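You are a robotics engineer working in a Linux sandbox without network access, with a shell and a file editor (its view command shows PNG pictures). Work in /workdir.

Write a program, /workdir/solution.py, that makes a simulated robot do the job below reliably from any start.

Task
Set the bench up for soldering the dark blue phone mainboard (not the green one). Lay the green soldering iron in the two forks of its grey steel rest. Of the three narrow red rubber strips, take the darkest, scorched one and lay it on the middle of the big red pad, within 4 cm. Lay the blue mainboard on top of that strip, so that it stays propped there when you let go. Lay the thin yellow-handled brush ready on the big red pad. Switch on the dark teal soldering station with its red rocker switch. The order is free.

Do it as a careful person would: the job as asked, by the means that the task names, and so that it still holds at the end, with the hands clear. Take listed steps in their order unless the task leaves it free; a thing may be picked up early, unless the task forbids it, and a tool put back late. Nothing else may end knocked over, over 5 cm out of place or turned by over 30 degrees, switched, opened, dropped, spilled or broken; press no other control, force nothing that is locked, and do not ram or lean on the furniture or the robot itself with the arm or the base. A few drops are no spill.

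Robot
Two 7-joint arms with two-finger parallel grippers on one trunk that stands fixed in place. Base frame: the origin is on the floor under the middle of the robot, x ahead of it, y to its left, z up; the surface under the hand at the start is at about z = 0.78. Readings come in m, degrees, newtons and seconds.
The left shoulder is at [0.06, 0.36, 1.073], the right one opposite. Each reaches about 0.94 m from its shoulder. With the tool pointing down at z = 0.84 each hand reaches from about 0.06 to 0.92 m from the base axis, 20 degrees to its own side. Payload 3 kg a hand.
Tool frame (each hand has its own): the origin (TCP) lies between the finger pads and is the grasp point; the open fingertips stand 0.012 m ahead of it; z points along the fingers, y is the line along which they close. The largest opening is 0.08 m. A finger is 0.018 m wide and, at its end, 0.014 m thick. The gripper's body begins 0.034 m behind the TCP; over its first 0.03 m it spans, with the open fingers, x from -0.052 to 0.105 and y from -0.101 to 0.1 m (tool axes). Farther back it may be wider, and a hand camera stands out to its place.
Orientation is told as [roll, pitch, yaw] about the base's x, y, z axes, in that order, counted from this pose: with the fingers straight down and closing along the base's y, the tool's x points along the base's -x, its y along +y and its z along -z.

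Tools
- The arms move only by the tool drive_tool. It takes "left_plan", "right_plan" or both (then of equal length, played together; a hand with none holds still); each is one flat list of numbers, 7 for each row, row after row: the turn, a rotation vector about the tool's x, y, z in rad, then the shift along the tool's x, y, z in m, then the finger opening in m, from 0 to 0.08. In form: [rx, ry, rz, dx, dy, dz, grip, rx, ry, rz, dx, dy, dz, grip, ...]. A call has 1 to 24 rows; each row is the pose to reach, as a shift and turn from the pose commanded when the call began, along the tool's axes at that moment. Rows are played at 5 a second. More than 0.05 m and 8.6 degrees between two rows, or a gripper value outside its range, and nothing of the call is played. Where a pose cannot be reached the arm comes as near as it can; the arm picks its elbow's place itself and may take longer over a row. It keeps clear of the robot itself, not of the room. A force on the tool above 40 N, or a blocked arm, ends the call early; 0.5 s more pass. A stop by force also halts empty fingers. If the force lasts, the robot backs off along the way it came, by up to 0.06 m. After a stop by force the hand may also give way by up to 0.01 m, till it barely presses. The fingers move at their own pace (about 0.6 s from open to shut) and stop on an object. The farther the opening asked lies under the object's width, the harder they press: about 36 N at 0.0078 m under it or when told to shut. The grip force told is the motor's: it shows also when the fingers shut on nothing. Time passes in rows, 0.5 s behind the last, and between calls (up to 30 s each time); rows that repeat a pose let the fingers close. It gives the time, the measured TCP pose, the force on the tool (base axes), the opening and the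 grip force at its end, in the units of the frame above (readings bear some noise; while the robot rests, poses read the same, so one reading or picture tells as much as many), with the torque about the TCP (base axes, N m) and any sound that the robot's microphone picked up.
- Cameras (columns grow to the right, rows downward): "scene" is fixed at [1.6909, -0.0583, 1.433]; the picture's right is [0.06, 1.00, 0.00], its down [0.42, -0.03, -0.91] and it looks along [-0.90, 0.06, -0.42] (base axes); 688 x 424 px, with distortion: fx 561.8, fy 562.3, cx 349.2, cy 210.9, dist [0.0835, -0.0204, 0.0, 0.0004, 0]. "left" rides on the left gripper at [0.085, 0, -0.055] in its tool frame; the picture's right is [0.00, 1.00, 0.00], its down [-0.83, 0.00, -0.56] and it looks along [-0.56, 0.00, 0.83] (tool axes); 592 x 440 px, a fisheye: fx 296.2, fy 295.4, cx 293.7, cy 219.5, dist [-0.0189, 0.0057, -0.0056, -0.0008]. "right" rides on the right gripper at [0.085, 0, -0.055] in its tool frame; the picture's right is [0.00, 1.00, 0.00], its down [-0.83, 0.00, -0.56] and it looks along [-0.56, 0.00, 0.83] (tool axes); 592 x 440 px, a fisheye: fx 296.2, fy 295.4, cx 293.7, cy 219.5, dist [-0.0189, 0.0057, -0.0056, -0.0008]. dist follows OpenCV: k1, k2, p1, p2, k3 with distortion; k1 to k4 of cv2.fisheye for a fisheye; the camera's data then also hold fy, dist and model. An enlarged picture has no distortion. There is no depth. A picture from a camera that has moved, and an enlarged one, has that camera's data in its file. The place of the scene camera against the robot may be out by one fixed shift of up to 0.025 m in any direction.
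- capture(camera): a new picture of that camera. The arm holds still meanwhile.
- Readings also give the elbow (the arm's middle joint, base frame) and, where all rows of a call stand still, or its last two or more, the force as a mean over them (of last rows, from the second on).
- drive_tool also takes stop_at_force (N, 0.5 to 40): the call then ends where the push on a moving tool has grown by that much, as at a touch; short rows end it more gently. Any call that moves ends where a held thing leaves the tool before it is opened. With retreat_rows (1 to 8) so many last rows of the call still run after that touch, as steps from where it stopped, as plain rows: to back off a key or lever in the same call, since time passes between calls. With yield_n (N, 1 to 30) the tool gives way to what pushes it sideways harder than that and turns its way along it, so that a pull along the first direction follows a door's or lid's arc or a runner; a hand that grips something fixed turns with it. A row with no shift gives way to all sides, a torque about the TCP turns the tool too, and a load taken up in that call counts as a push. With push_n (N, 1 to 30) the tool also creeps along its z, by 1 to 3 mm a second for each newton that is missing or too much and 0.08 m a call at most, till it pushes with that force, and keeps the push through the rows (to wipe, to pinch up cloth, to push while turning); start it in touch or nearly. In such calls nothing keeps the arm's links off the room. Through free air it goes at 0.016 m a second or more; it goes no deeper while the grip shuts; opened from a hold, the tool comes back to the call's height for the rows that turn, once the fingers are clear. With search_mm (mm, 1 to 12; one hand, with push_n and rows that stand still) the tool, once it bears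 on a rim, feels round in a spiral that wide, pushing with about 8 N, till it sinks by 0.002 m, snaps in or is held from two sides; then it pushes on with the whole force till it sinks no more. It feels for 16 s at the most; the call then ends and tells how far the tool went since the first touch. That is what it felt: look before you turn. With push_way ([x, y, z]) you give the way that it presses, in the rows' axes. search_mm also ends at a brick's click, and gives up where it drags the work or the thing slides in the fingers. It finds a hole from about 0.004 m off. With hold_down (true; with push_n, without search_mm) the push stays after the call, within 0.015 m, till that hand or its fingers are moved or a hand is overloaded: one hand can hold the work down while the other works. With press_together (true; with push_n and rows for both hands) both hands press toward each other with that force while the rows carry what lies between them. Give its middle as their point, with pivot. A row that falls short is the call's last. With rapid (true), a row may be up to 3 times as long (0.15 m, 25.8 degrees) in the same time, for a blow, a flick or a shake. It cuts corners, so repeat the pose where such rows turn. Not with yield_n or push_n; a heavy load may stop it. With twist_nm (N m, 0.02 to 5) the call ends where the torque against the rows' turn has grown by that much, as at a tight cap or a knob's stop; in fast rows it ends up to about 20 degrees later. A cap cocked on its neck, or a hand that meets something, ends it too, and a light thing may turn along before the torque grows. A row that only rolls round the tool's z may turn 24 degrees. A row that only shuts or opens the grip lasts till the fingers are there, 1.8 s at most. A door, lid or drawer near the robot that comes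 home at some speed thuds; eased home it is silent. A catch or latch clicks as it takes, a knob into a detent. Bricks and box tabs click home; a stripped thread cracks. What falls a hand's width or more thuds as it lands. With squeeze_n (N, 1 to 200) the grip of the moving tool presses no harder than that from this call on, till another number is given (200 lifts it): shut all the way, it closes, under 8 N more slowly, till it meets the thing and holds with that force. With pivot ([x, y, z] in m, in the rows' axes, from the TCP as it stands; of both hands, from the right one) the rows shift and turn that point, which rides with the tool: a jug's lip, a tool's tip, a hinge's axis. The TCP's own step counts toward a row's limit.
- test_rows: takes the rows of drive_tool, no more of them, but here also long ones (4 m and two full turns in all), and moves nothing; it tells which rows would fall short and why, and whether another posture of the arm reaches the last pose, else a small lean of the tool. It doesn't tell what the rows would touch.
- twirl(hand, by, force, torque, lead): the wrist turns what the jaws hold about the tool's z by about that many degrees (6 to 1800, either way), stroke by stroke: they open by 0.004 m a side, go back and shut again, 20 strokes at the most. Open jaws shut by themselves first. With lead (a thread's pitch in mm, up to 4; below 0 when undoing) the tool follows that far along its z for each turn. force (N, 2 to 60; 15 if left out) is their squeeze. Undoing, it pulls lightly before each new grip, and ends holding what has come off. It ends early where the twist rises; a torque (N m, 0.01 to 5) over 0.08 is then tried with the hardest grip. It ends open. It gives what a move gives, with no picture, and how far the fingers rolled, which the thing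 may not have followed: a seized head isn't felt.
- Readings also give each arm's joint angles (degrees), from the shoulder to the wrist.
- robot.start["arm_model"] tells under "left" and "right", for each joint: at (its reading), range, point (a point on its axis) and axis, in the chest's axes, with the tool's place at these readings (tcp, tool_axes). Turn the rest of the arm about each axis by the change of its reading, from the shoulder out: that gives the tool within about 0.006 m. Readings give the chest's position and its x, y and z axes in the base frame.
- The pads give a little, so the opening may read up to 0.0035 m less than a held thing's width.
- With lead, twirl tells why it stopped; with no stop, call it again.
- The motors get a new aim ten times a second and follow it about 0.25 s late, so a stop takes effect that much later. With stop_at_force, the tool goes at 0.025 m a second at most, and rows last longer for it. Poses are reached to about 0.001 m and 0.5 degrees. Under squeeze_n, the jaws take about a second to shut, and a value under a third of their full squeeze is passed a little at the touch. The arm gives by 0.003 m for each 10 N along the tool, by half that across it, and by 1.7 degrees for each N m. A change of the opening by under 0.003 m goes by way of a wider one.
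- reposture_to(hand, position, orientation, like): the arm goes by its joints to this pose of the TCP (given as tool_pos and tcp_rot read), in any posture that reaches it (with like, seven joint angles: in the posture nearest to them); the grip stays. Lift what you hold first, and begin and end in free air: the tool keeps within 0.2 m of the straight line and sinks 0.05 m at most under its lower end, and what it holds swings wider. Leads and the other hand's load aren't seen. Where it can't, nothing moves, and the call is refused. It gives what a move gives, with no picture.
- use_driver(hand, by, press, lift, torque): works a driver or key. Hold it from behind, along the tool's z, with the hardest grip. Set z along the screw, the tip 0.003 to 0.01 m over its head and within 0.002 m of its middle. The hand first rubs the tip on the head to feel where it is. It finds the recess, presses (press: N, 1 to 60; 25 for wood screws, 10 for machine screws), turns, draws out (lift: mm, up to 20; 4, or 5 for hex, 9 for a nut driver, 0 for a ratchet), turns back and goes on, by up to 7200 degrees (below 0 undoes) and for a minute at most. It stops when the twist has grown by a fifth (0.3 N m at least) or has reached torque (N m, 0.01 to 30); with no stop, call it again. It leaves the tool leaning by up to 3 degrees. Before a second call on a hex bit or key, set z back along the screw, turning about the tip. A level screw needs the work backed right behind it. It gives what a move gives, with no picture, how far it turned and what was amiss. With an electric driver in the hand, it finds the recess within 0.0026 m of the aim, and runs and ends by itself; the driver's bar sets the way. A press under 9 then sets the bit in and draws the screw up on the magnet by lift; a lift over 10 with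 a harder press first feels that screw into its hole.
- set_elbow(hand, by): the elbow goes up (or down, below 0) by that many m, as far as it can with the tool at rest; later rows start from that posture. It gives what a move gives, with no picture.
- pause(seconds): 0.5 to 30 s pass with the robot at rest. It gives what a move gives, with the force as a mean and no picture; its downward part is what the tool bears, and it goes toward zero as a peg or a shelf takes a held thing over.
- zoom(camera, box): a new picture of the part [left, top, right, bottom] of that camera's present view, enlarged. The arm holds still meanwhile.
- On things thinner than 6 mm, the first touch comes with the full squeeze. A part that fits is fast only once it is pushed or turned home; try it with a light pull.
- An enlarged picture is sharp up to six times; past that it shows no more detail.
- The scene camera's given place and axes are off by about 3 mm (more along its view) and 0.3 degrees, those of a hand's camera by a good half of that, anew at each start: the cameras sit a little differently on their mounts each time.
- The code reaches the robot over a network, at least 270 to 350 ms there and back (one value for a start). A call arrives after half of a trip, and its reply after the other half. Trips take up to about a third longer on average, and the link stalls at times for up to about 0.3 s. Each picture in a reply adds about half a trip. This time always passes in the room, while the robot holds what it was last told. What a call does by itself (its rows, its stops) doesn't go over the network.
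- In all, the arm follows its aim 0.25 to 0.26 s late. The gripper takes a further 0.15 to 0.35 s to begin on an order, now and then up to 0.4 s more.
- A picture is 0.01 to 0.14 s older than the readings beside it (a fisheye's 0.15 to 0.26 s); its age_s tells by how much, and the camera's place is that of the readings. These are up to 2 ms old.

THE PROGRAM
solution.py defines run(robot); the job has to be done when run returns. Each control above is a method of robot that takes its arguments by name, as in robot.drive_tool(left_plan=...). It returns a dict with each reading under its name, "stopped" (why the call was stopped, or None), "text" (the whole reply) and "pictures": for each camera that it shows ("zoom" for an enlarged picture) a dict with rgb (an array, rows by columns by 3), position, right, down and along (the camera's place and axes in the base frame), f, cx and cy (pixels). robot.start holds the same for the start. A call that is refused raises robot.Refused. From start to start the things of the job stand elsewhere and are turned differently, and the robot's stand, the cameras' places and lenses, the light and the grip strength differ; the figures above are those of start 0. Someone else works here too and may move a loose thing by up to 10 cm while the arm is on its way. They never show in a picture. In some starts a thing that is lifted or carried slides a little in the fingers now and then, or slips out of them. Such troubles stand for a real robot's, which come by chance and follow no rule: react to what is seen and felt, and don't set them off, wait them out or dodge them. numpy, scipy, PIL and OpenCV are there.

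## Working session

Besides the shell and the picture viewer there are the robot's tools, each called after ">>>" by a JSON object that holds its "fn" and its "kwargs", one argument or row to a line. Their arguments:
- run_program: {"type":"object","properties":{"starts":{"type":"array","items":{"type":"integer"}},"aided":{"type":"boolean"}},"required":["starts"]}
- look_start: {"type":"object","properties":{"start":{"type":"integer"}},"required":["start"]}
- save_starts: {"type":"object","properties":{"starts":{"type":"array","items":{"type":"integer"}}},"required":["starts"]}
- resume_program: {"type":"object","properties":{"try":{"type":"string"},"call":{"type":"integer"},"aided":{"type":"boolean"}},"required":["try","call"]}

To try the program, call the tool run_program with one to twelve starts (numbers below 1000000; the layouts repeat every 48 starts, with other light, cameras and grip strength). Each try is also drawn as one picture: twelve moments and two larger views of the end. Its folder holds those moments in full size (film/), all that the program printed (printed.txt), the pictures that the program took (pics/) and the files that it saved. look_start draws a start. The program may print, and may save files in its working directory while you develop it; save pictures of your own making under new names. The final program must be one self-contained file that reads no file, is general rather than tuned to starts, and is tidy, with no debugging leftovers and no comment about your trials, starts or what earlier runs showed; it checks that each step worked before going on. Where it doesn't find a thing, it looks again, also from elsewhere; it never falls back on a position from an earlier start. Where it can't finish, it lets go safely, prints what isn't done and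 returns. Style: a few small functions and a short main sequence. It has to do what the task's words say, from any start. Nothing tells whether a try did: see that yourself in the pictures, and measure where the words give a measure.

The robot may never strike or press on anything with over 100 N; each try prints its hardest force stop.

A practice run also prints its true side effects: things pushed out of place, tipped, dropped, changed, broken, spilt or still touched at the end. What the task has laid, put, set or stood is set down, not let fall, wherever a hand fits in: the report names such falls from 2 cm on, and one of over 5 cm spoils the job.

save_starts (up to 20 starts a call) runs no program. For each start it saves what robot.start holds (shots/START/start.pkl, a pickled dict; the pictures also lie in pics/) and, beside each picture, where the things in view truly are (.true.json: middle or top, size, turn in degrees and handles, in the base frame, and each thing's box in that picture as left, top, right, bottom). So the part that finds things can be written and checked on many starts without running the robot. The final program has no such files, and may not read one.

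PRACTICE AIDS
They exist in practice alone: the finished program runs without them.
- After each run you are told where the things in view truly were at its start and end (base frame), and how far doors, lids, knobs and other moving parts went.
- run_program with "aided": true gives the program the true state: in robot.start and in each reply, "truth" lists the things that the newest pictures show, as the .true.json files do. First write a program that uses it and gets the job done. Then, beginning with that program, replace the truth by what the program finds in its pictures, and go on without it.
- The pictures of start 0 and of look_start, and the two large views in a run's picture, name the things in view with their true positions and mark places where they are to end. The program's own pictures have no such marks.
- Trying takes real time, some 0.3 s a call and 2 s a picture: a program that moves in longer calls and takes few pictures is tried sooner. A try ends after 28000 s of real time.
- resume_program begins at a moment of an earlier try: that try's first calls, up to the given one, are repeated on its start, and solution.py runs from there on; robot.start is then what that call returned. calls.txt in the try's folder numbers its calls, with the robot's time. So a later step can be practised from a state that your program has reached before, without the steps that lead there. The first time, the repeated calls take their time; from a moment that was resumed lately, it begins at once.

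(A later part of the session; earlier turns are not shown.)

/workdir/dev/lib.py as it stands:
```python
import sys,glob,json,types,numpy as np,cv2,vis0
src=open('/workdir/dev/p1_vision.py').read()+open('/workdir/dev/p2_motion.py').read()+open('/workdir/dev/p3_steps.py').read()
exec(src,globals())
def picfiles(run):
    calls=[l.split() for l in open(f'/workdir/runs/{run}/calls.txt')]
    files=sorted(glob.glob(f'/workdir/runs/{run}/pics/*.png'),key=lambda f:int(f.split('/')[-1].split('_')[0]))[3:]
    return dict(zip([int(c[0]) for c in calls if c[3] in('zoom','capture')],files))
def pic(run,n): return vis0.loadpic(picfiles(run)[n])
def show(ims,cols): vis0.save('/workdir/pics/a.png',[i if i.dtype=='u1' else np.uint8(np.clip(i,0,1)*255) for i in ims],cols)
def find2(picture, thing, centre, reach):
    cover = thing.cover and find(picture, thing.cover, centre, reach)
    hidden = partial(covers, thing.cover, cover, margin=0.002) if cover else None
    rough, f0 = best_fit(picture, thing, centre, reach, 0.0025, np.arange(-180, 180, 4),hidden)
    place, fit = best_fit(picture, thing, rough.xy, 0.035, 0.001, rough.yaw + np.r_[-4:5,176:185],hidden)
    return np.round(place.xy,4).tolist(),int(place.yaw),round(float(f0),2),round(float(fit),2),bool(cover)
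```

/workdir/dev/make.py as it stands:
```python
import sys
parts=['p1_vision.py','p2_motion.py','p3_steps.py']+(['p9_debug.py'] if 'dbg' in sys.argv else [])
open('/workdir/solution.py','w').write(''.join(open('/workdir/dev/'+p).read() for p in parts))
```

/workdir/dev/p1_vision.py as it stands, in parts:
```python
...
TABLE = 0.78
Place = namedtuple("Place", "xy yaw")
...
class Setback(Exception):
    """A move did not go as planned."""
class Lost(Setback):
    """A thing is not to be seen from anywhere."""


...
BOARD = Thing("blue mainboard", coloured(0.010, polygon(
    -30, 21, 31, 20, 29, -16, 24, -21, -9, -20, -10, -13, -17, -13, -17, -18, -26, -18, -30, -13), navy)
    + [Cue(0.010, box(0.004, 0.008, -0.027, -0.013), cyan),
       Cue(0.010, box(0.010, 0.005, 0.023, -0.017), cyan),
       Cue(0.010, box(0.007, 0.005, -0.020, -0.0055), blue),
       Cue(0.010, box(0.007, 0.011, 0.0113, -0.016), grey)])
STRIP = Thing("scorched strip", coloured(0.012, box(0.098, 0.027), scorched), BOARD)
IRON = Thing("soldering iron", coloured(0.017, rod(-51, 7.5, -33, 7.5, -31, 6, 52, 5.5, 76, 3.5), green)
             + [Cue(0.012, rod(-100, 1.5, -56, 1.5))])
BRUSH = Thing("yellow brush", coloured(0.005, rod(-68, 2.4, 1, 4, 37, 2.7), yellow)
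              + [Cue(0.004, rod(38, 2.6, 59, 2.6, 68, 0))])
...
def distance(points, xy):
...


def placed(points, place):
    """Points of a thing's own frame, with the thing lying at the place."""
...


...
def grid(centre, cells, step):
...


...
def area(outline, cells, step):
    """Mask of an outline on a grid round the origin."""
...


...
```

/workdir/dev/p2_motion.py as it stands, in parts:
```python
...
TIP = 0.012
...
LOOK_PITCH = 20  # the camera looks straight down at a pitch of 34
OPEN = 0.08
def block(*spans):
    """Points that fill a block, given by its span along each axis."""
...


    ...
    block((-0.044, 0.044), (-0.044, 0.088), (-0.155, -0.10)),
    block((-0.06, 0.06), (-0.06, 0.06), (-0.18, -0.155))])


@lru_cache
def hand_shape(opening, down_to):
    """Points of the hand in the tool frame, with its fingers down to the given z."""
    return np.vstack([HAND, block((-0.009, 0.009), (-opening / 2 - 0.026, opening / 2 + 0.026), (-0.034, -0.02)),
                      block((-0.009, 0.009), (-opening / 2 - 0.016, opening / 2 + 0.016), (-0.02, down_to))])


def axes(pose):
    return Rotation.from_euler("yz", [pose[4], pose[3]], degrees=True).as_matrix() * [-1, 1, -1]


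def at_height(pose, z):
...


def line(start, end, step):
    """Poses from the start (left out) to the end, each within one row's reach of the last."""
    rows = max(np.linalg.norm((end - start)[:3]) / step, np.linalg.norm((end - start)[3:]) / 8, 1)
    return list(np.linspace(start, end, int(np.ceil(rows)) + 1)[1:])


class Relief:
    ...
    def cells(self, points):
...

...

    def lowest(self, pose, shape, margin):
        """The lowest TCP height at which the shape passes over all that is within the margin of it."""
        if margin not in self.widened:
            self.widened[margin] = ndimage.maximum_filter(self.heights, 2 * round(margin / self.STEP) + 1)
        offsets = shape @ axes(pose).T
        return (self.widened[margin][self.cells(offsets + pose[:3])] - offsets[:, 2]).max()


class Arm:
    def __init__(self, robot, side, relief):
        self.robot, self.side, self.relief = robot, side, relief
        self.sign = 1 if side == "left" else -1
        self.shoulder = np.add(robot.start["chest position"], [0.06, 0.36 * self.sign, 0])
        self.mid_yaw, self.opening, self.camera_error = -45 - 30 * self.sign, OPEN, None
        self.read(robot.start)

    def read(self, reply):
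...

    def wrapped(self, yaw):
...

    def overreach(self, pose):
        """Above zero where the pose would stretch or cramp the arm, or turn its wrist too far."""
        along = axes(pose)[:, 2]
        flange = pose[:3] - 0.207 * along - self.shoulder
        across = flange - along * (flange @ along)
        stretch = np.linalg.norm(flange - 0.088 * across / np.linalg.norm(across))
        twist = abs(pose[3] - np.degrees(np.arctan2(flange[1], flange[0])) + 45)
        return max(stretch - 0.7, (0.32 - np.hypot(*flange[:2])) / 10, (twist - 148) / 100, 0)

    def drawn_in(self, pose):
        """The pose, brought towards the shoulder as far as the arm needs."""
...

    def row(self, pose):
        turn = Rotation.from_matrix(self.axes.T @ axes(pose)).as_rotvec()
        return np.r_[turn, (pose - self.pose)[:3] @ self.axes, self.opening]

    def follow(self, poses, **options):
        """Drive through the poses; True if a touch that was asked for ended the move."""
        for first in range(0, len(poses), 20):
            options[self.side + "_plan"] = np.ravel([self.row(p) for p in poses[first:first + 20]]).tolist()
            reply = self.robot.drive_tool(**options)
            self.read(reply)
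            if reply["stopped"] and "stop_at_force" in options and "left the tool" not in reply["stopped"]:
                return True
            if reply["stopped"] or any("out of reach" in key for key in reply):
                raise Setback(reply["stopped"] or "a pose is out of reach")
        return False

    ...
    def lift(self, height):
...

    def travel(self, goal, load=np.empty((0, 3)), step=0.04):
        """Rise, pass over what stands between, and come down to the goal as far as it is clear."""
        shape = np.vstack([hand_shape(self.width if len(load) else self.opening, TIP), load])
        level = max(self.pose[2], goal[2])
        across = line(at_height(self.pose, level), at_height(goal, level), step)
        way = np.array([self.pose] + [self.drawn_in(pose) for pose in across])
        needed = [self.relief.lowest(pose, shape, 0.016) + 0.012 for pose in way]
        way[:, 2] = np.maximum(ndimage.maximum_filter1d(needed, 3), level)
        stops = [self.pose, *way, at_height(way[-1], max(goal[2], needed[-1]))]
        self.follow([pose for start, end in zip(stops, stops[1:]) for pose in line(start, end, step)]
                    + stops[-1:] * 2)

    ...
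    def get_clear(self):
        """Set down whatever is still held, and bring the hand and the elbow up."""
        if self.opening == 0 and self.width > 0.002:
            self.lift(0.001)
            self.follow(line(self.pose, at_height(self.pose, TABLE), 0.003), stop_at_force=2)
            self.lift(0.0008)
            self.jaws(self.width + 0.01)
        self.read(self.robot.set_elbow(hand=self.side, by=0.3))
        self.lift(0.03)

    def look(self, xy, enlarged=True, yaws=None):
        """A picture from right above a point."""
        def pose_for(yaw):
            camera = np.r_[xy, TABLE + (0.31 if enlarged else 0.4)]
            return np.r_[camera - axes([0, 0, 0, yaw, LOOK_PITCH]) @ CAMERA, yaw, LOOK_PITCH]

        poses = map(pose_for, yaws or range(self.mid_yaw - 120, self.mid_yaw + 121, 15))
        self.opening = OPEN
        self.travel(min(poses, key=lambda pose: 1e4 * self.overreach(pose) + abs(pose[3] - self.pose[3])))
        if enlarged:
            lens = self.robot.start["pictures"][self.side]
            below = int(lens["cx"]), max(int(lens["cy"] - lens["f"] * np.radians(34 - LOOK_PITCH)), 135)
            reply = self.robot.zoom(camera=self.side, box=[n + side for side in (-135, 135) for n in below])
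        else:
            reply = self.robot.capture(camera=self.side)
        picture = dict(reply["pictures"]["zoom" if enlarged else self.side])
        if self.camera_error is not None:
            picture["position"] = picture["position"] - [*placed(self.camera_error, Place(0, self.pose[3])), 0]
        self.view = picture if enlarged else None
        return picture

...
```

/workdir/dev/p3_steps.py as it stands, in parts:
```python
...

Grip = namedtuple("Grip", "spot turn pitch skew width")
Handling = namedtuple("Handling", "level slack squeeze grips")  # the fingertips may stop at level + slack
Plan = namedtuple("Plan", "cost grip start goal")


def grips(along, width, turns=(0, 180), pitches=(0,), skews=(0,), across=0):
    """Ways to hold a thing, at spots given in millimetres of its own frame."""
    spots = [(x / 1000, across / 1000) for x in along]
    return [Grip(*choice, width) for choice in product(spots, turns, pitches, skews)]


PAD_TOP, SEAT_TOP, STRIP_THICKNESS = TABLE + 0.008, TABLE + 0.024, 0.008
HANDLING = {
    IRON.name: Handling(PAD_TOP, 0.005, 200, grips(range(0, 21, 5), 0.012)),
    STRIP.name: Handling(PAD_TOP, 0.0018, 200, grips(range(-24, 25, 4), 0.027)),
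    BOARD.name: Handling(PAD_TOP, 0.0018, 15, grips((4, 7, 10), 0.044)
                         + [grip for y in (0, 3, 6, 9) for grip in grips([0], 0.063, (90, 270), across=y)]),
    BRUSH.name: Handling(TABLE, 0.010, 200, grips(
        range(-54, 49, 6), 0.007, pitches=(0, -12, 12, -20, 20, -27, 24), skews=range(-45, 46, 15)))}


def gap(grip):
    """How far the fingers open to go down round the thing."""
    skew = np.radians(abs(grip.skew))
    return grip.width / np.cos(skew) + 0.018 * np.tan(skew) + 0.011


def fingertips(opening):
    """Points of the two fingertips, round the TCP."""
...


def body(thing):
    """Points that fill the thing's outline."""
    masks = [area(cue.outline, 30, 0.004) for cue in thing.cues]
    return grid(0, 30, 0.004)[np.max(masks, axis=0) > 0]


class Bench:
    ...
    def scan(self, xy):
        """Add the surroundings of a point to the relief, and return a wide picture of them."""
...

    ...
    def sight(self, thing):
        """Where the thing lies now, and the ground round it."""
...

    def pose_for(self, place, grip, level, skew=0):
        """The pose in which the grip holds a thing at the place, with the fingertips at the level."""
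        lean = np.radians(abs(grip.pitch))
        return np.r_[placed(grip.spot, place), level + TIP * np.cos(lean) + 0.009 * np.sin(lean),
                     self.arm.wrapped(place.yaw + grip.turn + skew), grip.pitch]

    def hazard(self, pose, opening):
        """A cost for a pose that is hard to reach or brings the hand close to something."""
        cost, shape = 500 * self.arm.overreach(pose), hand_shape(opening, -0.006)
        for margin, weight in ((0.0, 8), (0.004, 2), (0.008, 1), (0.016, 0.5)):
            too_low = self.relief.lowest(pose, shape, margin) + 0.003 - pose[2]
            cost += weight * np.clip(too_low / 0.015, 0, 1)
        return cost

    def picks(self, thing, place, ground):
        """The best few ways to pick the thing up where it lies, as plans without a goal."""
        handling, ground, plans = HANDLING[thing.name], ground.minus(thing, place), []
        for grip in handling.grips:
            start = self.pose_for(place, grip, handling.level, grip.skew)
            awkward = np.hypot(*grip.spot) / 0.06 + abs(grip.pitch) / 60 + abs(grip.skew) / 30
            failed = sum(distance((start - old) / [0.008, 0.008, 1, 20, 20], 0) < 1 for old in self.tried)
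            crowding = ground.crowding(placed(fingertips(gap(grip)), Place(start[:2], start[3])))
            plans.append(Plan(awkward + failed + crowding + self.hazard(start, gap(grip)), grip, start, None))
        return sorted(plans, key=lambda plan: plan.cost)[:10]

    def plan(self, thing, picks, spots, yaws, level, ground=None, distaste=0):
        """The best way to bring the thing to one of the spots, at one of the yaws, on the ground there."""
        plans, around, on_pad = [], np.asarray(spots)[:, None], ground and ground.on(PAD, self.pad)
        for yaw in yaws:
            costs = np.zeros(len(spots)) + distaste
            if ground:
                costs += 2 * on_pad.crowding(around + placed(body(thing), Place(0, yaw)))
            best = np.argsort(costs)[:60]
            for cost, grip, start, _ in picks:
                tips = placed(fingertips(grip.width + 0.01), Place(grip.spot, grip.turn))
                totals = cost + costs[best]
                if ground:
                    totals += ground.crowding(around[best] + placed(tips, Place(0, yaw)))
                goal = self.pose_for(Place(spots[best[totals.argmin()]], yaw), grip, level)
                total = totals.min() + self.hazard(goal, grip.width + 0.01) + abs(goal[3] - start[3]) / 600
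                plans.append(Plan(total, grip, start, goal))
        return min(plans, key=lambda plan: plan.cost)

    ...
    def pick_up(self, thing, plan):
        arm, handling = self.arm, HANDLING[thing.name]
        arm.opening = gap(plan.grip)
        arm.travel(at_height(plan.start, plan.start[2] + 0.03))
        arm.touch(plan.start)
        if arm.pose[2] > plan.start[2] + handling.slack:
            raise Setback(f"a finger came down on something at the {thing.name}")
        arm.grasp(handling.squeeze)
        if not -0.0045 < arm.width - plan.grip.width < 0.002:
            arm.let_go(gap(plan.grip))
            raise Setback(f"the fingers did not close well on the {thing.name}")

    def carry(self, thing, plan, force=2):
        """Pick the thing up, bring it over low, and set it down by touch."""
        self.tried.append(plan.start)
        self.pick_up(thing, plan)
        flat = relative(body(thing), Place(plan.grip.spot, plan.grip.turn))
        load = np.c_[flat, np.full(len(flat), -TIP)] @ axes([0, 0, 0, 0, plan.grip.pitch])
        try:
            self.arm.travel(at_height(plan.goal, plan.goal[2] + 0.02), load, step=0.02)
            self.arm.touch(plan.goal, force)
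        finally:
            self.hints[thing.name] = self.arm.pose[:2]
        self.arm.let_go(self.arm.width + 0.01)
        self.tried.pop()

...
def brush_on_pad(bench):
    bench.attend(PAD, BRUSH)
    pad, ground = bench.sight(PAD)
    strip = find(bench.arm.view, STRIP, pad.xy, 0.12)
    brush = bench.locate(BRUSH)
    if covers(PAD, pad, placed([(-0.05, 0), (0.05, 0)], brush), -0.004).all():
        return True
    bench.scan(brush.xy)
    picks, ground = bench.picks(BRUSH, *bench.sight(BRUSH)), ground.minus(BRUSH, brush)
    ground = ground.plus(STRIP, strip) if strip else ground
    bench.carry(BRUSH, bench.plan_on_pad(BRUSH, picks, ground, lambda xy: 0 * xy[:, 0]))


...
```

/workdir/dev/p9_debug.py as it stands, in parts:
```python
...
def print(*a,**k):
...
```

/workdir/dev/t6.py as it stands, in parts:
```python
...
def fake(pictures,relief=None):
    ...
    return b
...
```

View /workdir/pics/a.png

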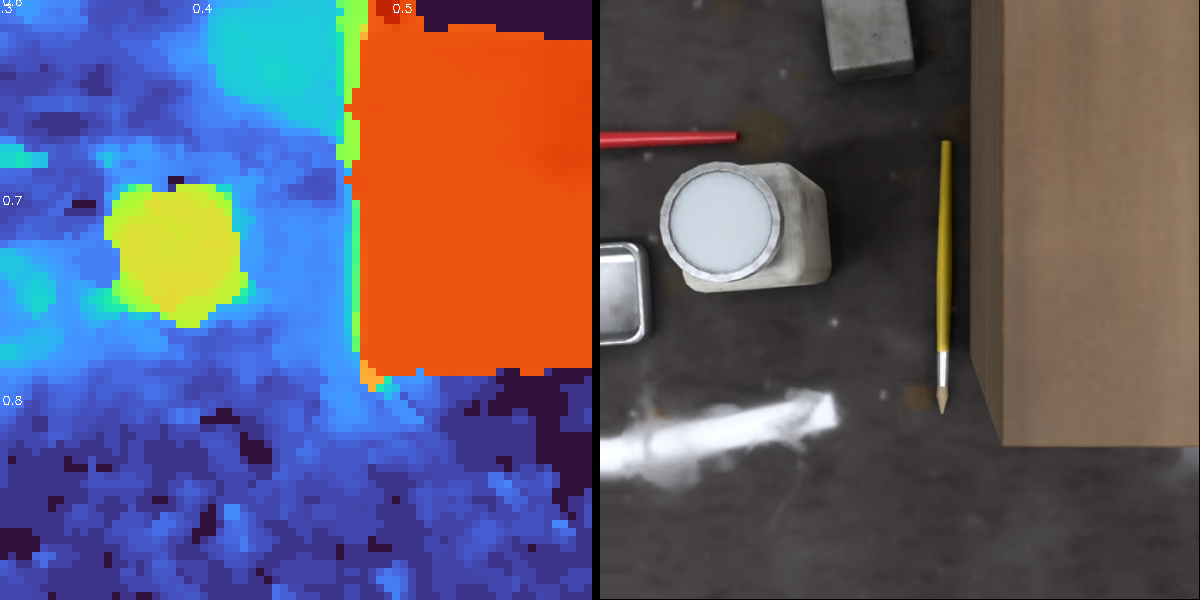

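```bash
cd /workdir/dev && python - <<'E'
import re
def sub(f,a,b):
    s=open(f).read(); assert s.count(a)==1,(f,a,s.count(a)); open(f,'w').write(s.replace(a,b))
m='p2_motion.py'; t='p3_steps.py'
sub(m,'''    block((-0.06, 0.06), (-0.06, 0.06), (-0.18, -0.155))])
''','''    block((-0.06, 0.06), (-0.06, 0.06), (-0.18, -0.155))])
WRIST = np.vstack([block((-0.035, 0.035), (-0.11, 0.04), (-0.058, -0.058)),  # in base axes
                   block((-0.058, 0.058), (-0.125, 0.058), (-0.03, -0.03))])
''')
sub(m,'''def axes(pose):
    return Rotation.from_euler("yz", [pose[4], pose[3]], degrees=True).as_matrix() * [-1, 1, -1]
''','''@lru_cache
def axes(yaw, pitch):
    return Rotation.from_euler("yz", [pitch, yaw], degrees=True).as_matrix() * [-1, 1, -1]
''')
sub(m,'''    def lowest(self, pose, shape, margin):
        """The lowest TCP height at which the shape passes over all that is within the margin of it."""
        if margin not in self.widened:
            self.widened[margin] = ndimage.maximum_filter(self.heights, 2 * round(margin / self.STEP) + 1)
        offsets = shape @ axes(pose).T
        return (self.widened[margin][self.cells(offsets + pose[:3])] - offsets[:, 2]).max()
''','''    def depth(self, points, margin):
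        """How deep the points lie in the relief, when that is widened (or narrowed) by the margin."""
        if margin not in self.widened:
            spread = ndimage.maximum_filter if margin > 0 else ndimage.minimum_filter
            self.widened[margin] = spread(self.heights, 2 * round(abs(margin) / self.STEP) + 1)
        return (self.widened[margin][self.cells(points)] - points[:, 2]).max()
''')
sub(m,'''        self.mid_yaw, self.opening, self.camera_error = -45 - 30 * self.sign, OPEN, None
''','''        self.mid_yaw, self.opening, self.camera_error, self.blocked = -45 - 30 * self.sign, OPEN, None, []
''')
sub(m,'''    def overreach(self, pose):
        """Above zero where the pose would stretch or cramp the arm, or turn its wrist too far."""
        along = axes(pose)[:, 2]
        flange = pose[:3] - 0.207 * along - self.shoulder
        across = flange - along * (flange @ along)
        stretch = np.linalg.norm(flange - 0.088 * across / np.linalg.norm(across))
        twist = abs(pose[3] - np.degrees(np.arctan2(flange[1], flange[0])) + 45)
        return max(stretch - 0.7, (0.32 - np.hypot(*flange[:2])) / 10, (twist - 148) / 100, 0)
''','''    def joints(self, pose):
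        """Where the last joint and the middle of the wrist are at the pose."""
        along = axes(*pose[3:])[:, 2]
        last = pose[:3] - 0.207 * along
        across = last - self.shoulder - along * ((last - self.shoulder) @ along)
        return last, last - 0.088 * across / np.linalg.norm(across)

    def points(self, pose, shape):
        """Points of the wrist and of a shape that rides on the tool, at the pose."""
        return np.vstack([self.joints(pose)[1] + WRIST, pose[:3] + shape @ axes(*pose[3:]).T])

    def overreach(self, pose):
        """Above zero where the arm would be stretched, cramped or twisted, or has fallen short before."""
        last, wrist = self.joints(pose)
        x, y, _ = last - self.shoulder
        twist = abs(pose[3] - np.degrees(np.arctan2(y, x)) + 45)
        return max(distance(wrist, self.shoulder) - 0.7, (0.32 - np.hypot(x, y)) / 10, (twist - 148) / 100,
                   0.24 - np.hypot(x, y + 0.72 * self.sign), 0.01 * count_near(pose, self.blocked, 0.06, 40))
''')
sub(m,'''def line(start, end, step):''','''def count_near(pose, others, reach, angle):
    return sum(distance((pose - other) / [reach, reach, 0.2, angle, angle], 0) < 1 for other in others)


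def line(start, end, step):''')
sub(m,"self.axes.T @ axes(pose)","self.axes.T @ axes(*pose[3:])")
sub(m,'''            if reply["stopped"] or any("out of reach" in key for key in reply):
                raise Setback(reply["stopped"] or "a pose is out of reach")
''','''            if reply["stopped"]:
                raise Setback(reply["stopped"])
            if any("out of reach" in key for key in reply):
                self.blocked.append(self.pose)
                raise Setback("a pose is out of reach")
''')
sub(m,'''        way = np.array([self.pose] + [self.drawn_in(pose) for pose in across])
        needed = [self.relief.lowest(pose, shape, 0.016) + 0.012 for pose in way]
        way[:, 2] = np.maximum(ndimage.maximum_filter1d(needed, 3), level)
''','''        way = np.array([self.pose, *map(self.drawn_in, across), goal])
        needed = [pose[2] + self.relief.depth(self.points(pose, shape), 0.016) + 0.012 for pose in way]
        way[:, 2] = np.maximum(ndimage.maximum_filter1d(needed, 3), way[:, 2])
''')
sub(m,'''        self.read(self.robot.set_elbow(hand=self.side, by=0.3))
        self.lift(0.03)
''','''        self.read(self.robot.set_elbow(hand=self.side, by=0.3))
        self.travel(self.drawn_in(at_height(self.pose, self.pose[2] + 0.03)))
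''')
sub(m,"axes([0, 0, 0, yaw, LOOK_PITCH])","axes(yaw, LOOK_PITCH)")
sub(m,'''        self.opening = OPEN
        self.travel(min(poses, key=lambda pose: 1e4 * self.overreach(pose) + abs(pose[3] - self.pose[3])))
''','''        easiest = min(poses, key=lambda pose: 1e4 * self.overreach(pose) + abs(pose[3] - self.pose[3]))
        self.opening = OPEN
        self.travel(self.drawn_in(easiest))
''')
# handling
sub(t,'''Grip = namedtuple("Grip", "spot turn pitch skew width")
Handling = namedtuple("Handling", "level slack squeeze grips")  # the fingertips may stop at level + slack
''','''Grip = namedtuple("Grip", "spot turn pitch skew aside width")  # closing takes up the skew and the aside
Handling = namedtuple("Handling", "level slack squeeze droop grips")  # fingertips may stop at level + slack
''')
sub(t,'''def grips(along, width, turns=(0, 180), pitches=(0,), skews=(0,), across=0):''','''def grips(along, width, turns=(0, 180), pitches=(0,), skews=(0,), asides=(0,), across=0):''')
sub(t,"product(spots, turns, pitches, skews)]","product(spots, turns, pitches, skews, asides)]")
sub(t,'''HANDLING = {
    IRON.name: Handling(PAD_TOP, 0.005, 200, grips(range(0, 21, 5), 0.012)),
    STRIP.name: Handling(PAD_TOP, 0.0018, 200, grips(range(-24, 25, 4), 0.027)),
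    BOARD.name: Handling(PAD_TOP, 0.0018, 15, grips((4, 7, 10), 0.044)
''','''brush_grips = partial(grips, width=0.007, pitches=(0, -12, 12, -20, 20, -27, 27), skews=range(-45, 46, 15))
HANDLING = {
    IRON.name: Handling(PAD_TOP, 0.005, 200, 0, grips(range(0, 21, 5), 0.012)),
    STRIP.name: Handling(PAD_TOP, 0.0018, 200, 0, grips(range(-24, 25, 4), 0.027)),
    BOARD.name: Handling(PAD_TOP, 0.0018, 15, 0, grips((4, 7, 10), 0.044)
''')
sub(t,'''    BRUSH.name: Handling(TABLE, 0.010, 200, grips(
        range(-54, 49, 6), 0.007, pitches=(0, -12, 12, -20, 20, -27, 24), skews=range(-45, 46, 15)))}
''','''    BRUSH.name: Handling(TABLE, 0.010, 200, 0.4, brush_grips(range(-60, 61, 6))
                         + brush_grips(range(-60, 61, 12), asides=(-0.024, -0.012, 0.012, 0.024)))}
''')
sub(t,"0.018 * np.tan(skew) + 0.011","0.018 * np.tan(skew) + 2 * abs(grip.aside) + 0.011")
sub(t,'''def body(thing):
    """Points that fill the thing's outline."""
    masks = [area(cue.outline, 30, 0.004) for cue in thing.cues]
    return grid(0, 30, 0.004)[np.max(masks, axis=0) > 0]
''','''def body(thing, rim=0):
    """Points that fill the thing's outline, and so many rows of them round it."""
    mask = np.max([area(cue.outline, 30, 0.004) for cue in thing.cues], axis=0)
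    return grid(0, 30, 0.004)[ndimage.maximum_filter(mask, 2 * rim + 1) > 0]
''')
sub(t,'''    def pose_for(self, place, grip, level, skew=0):
        """The pose in which the grip holds a thing at the place, with the fingertips at the level."""
        lean = np.radians(abs(grip.pitch))
        return np.r_[placed(grip.spot, place), level + TIP * np.cos(lean) + 0.009 * np.sin(lean),
                     self.arm.wrapped(place.yaw + grip.turn + skew), grip.pitch]
''','''    def pose_for(self, place, grip, level):
        """The pose for the grip on a thing at the place, with the fingertips at the level."""
        lean, yaw = np.radians(abs(grip.pitch)), self.arm.wrapped(place.yaw + grip.turn + grip.skew)
        xy = placed([0, grip.aside], Place(placed(grip.spot, place), yaw))
        return np.r_[xy, level + TIP * np.cos(lean) + 0.009 * np.sin(lean), yaw, grip.pitch]
''')
sub(t,'''        cost, shape = 500 * self.arm.overreach(pose), hand_shape(opening, -0.006)
        for margin, weight in ((0.0, 8), (0.004, 2), (0.008, 1), (0.016, 0.5)):
            too_low = self.relief.lowest(pose, shape, margin) + 0.003 - pose[2]
            cost += weight * np.clip(too_low / 0.015, 0, 1)
        return cost
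''','''        cost, points = 300 * self.arm.overreach(pose), self.arm.points(pose, hand_shape(opening, -0.006))
        for margin, weight in ((-0.008, 12), (-0.004, 5), (0.0, 3), (0.004, 2), (0.008, 1), (0.016, 0.5)):
            cost += weight * np.clip((self.relief.depth(points, margin) + 0.003) / 0.015, 0, 1)
        return cost
''')
sub(t,'''            start = self.pose_for(place, grip, handling.level, grip.skew)
            awkward = np.hypot(*grip.spot) / 0.06 + abs(grip.pitch) / 60 + abs(grip.skew) / 30
            failed = sum(distance((start - old) / [0.008, 0.008, 1, 20, 20], 0) < 1 for old in self.tried)
            crowding = ground.crowding(placed(fingertips(gap(grip)), Place(start[:2], start[3])))
            plans.append(Plan(awkward + failed + crowding + self.hazard(start, gap(grip)), grip, start, None))
''','''            start = self.pose_for(place, grip, handling.level)
            cost = (np.abs([*grip.spot, grip.aside, grip.pitch, grip.skew]) / [0.05, 0.05, 0.02, 60, 30]).sum()
            cost += ground.crowding(placed(fingertips(gap(grip)), Place(start[:2], start[3])))
            cost += self.hazard(start, gap(grip)) + count_near(start, self.tried, 0.008, 20)
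            plans.append(Plan(cost, grip, start, None))
''')
sub(t,"placed(body(thing), Place(0, yaw)))","placed(body(thing, rim=1), Place(0, yaw)))")
sub(t,"goal = self.pose_for(Place(spots[best[totals.argmin()]], yaw), grip, level)",
      "goal = self.pose_for(Place(spots[best[totals.argmin()]], yaw), grip._replace(skew=0, aside=0), level)")
sub(t,'''        arm.opening = gap(plan.grip)
        arm.travel(''','''        arm.opening = gap(plan.grip)
        if self.hazard(plan.start, arm.opening) > 15:
            raise Lost(f"there is no safe way to get at the {thing.name}")
        arm.travel(''')
sub(t,'''        load = np.c_[flat, np.full(len(flat), -TIP)] @ axes([0, 0, 0, 0, plan.grip.pitch])
''','''        load = np.c_[flat, -TIP - HANDLING[thing.name].droop * abs(flat[:, 0])] @ axes(0, plan.grip.pitch)
''')
sub('p1_vision.py','"""A thing is not to be seen from anywhere."""','"""Trying again will not help."""')
E
sed -i 's/\bLost\b/Impasse/g' p1_vision.py p3_steps.py
cat > t16.py <<'E'
from t6 import *
import sys
for R,k in (('016_start11',165),('016_start3',107),('016_start13',133),('016_start1',None),('016_start5',None),('016_start0',None)):
    if k is None: k=int([l for l in open(f'../runs/{R}/log.txt') if 'CARRY' in l and 'brush' in l][0].split()[1][1:])
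    b=fake({'*':pic(R,k)},f'../runs/{R}/relief.npy'); b.pad=Place(np.array([0.322,0.02]),-92); t0=time.time()
    P=b.picks(BRUSH,*b.sight(BRUSH)); print(R,'%.1fs'%(time.time()-t0))
    for p in P[:4]: print('  %.2f'%p.cost,tuple(p.grip),np.round(p.start,3).tolist(),'hazard %.2f over %.3f'%(b.hazard(p.start,gap(p.grip)),b.arm.overreach(p.start)))
E
python t16.py
```

```text
016_start11 9.8s
  11.03 ((0.06, 0.0), 0, 20, 0, -0.012, 0.007) [0.748, 0.46, 0.794, 0.0, 20.0] hazard 6.50 over 0.000
  11.03 ((0.06, 0.0), 180, -20, 0, 0.012, 0.007) [0.748, 0.46, 0.794, -180.0, -20.0] hazard 6.50 over 0.000
  12.55 ((0.06, 0.0), 0, 27, -15, -0.024, 0.007) [0.742, 0.449, 0.795, -15.0, 27.0] hazard 6.50 over 0.000
  13.63 ((0.06, 0.0), 0, 20, 0, -0.024, 0.007) [0.748, 0.448, 0.794, 0.0, 20.0] hazard 6.50 over 0.000
016_start3 9.2s
  3.76 ((0.042, 0.0), 0, -12, 30, 0, 0.007) [0.86, 0.498, 0.794, -21.0, -12.0] hazard 1.50 over 0.000
  3.85 ((0.0, 0.0), 0, 0, 30, -0.024, 0.007) [0.824, 0.508, 0.792, -21.0, 0.0] hazard 1.56 over 0.000
  4.08 ((0.048, 0.0), 0, -12, 30, 0, 0.007) [0.863, 0.493, 0.794, -21.0, -12.0] hazard 1.50 over 0.000
  4.27 ((0.024, 0.0), 0, 0, 15, -0.024, 0.007) [0.834, 0.492, 0.792, -36.0, 0.0] hazard 1.90 over 0.001
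016_start13 8.5s
  3.39 ((-0.012, 0.0), 180, 27, -15, 0, 0.007) [0.854, 0.306, 0.795, -107.0, 27.0] hazard 0.00 over 0.000
  3.52 ((-0.006, 0.0), 180, 27, -15, 0, 0.007) [0.855, 0.312, 0.795, -107.0, 27.0] hazard 0.35 over 0.000
  3.55 ((0.0, 0.0), 180, 27, -15, 0, 0.007) [0.855, 0.318, 0.795, -107.0, 27.0] hazard 0.50 over 0.000
  3.58 ((0.0, 0.0), 0, -27, -15, 0, 0.007) [0.855, 0.318, 0.795, 73.0, -27.0] hazard 0.53 over 0.000
016_start1 6.7s
  0.65 ((-0.006, 0.0), 180, 27, 0, 0, 0.007) [0.896, 0.187, 0.795, -175.0, 27.0] hazard 0.00 over 0.000
  0.74 ((-0.012, 0.0), 180, 27, 0, 0, 0.007) [0.89, 0.186, 0.795, -175.0, 27.0] hazard 0.00 over 0.000
  0.85 ((-0.018, 0.0), 180, 27, 0, 0, 0.007) [0.884, 0.186, 0.795, -175.0, 27.0] hazard 0.00 over 0.000
  0.85 ((-0.024, 0.0), 180, 20, 0, 0, 0.007) [0.878, 0.185, 0.794, -175.0, 20.0] hazard 0.00 over 0.000
016_start5 5.6s
  2.12 ((0.0, 0.0), 0, 27, 45, 0, 0.007) [0.91, 0.299, 0.795, -186.0, 27.0] hazard 0.00 over 0.000
  2.20 ((-0.006, 0.0), 0, 27, 45, 0, 0.007) [0.913, 0.294, 0.795, -186.0, 27.0] hazard 0.00 over 0.000
  2.31 ((0.006, 0.0), 0, 27, 45, 0, 0.007) [0.906, 0.304, 0.795, -186.0, 27.0] hazard 0.00 over 0.000
  2.40 ((0.012, 0.0), 0, 20, 45, 0, 0.007) [0.902, 0.308, 0.794, -186.0, 20.0] hazard 0.00 over 0.000
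016_start0 5.3s
  0.33 ((0.0, 0.0), 180, -12, 0, 0, 0.007) [0.855, 0.25, 0.794, -68.0, -12.0] hazard 0.04 over 0.000
  0.42 ((0.006, 0.0), 180, -12, 0, 0, 0.007) [0.853, 0.255, 0.794, -68.0, -12.0] hazard 0.00 over 0.000
  0.42 ((0.0, 0.0), 180, -20, 0, 0, 0.007) [0.855, 0.25, 0.794, -68.0, -20.0] hazard 0.00 over 0.000
  0.54 ((0.012, 0.0), 180, -12, 0, 0, 0.007) [0.851, 0.261, 0.794, -68.0, -12.0] hazard 0.00 over 0.000
```

```bash
cd /workdir && python - <<'E'
f='dev/p3_steps.py'; s=open(f).read()
a='''    bench.scan(brush.xy)
'''
assert s.count(a)==1
s=s.replace(a,'''    bench.scan(pad.xy)
    bench.scan(brush.xy)
''')
open(f,'w').write(s)
E
python dev/make.py dbg
```

```text
(no output)
```

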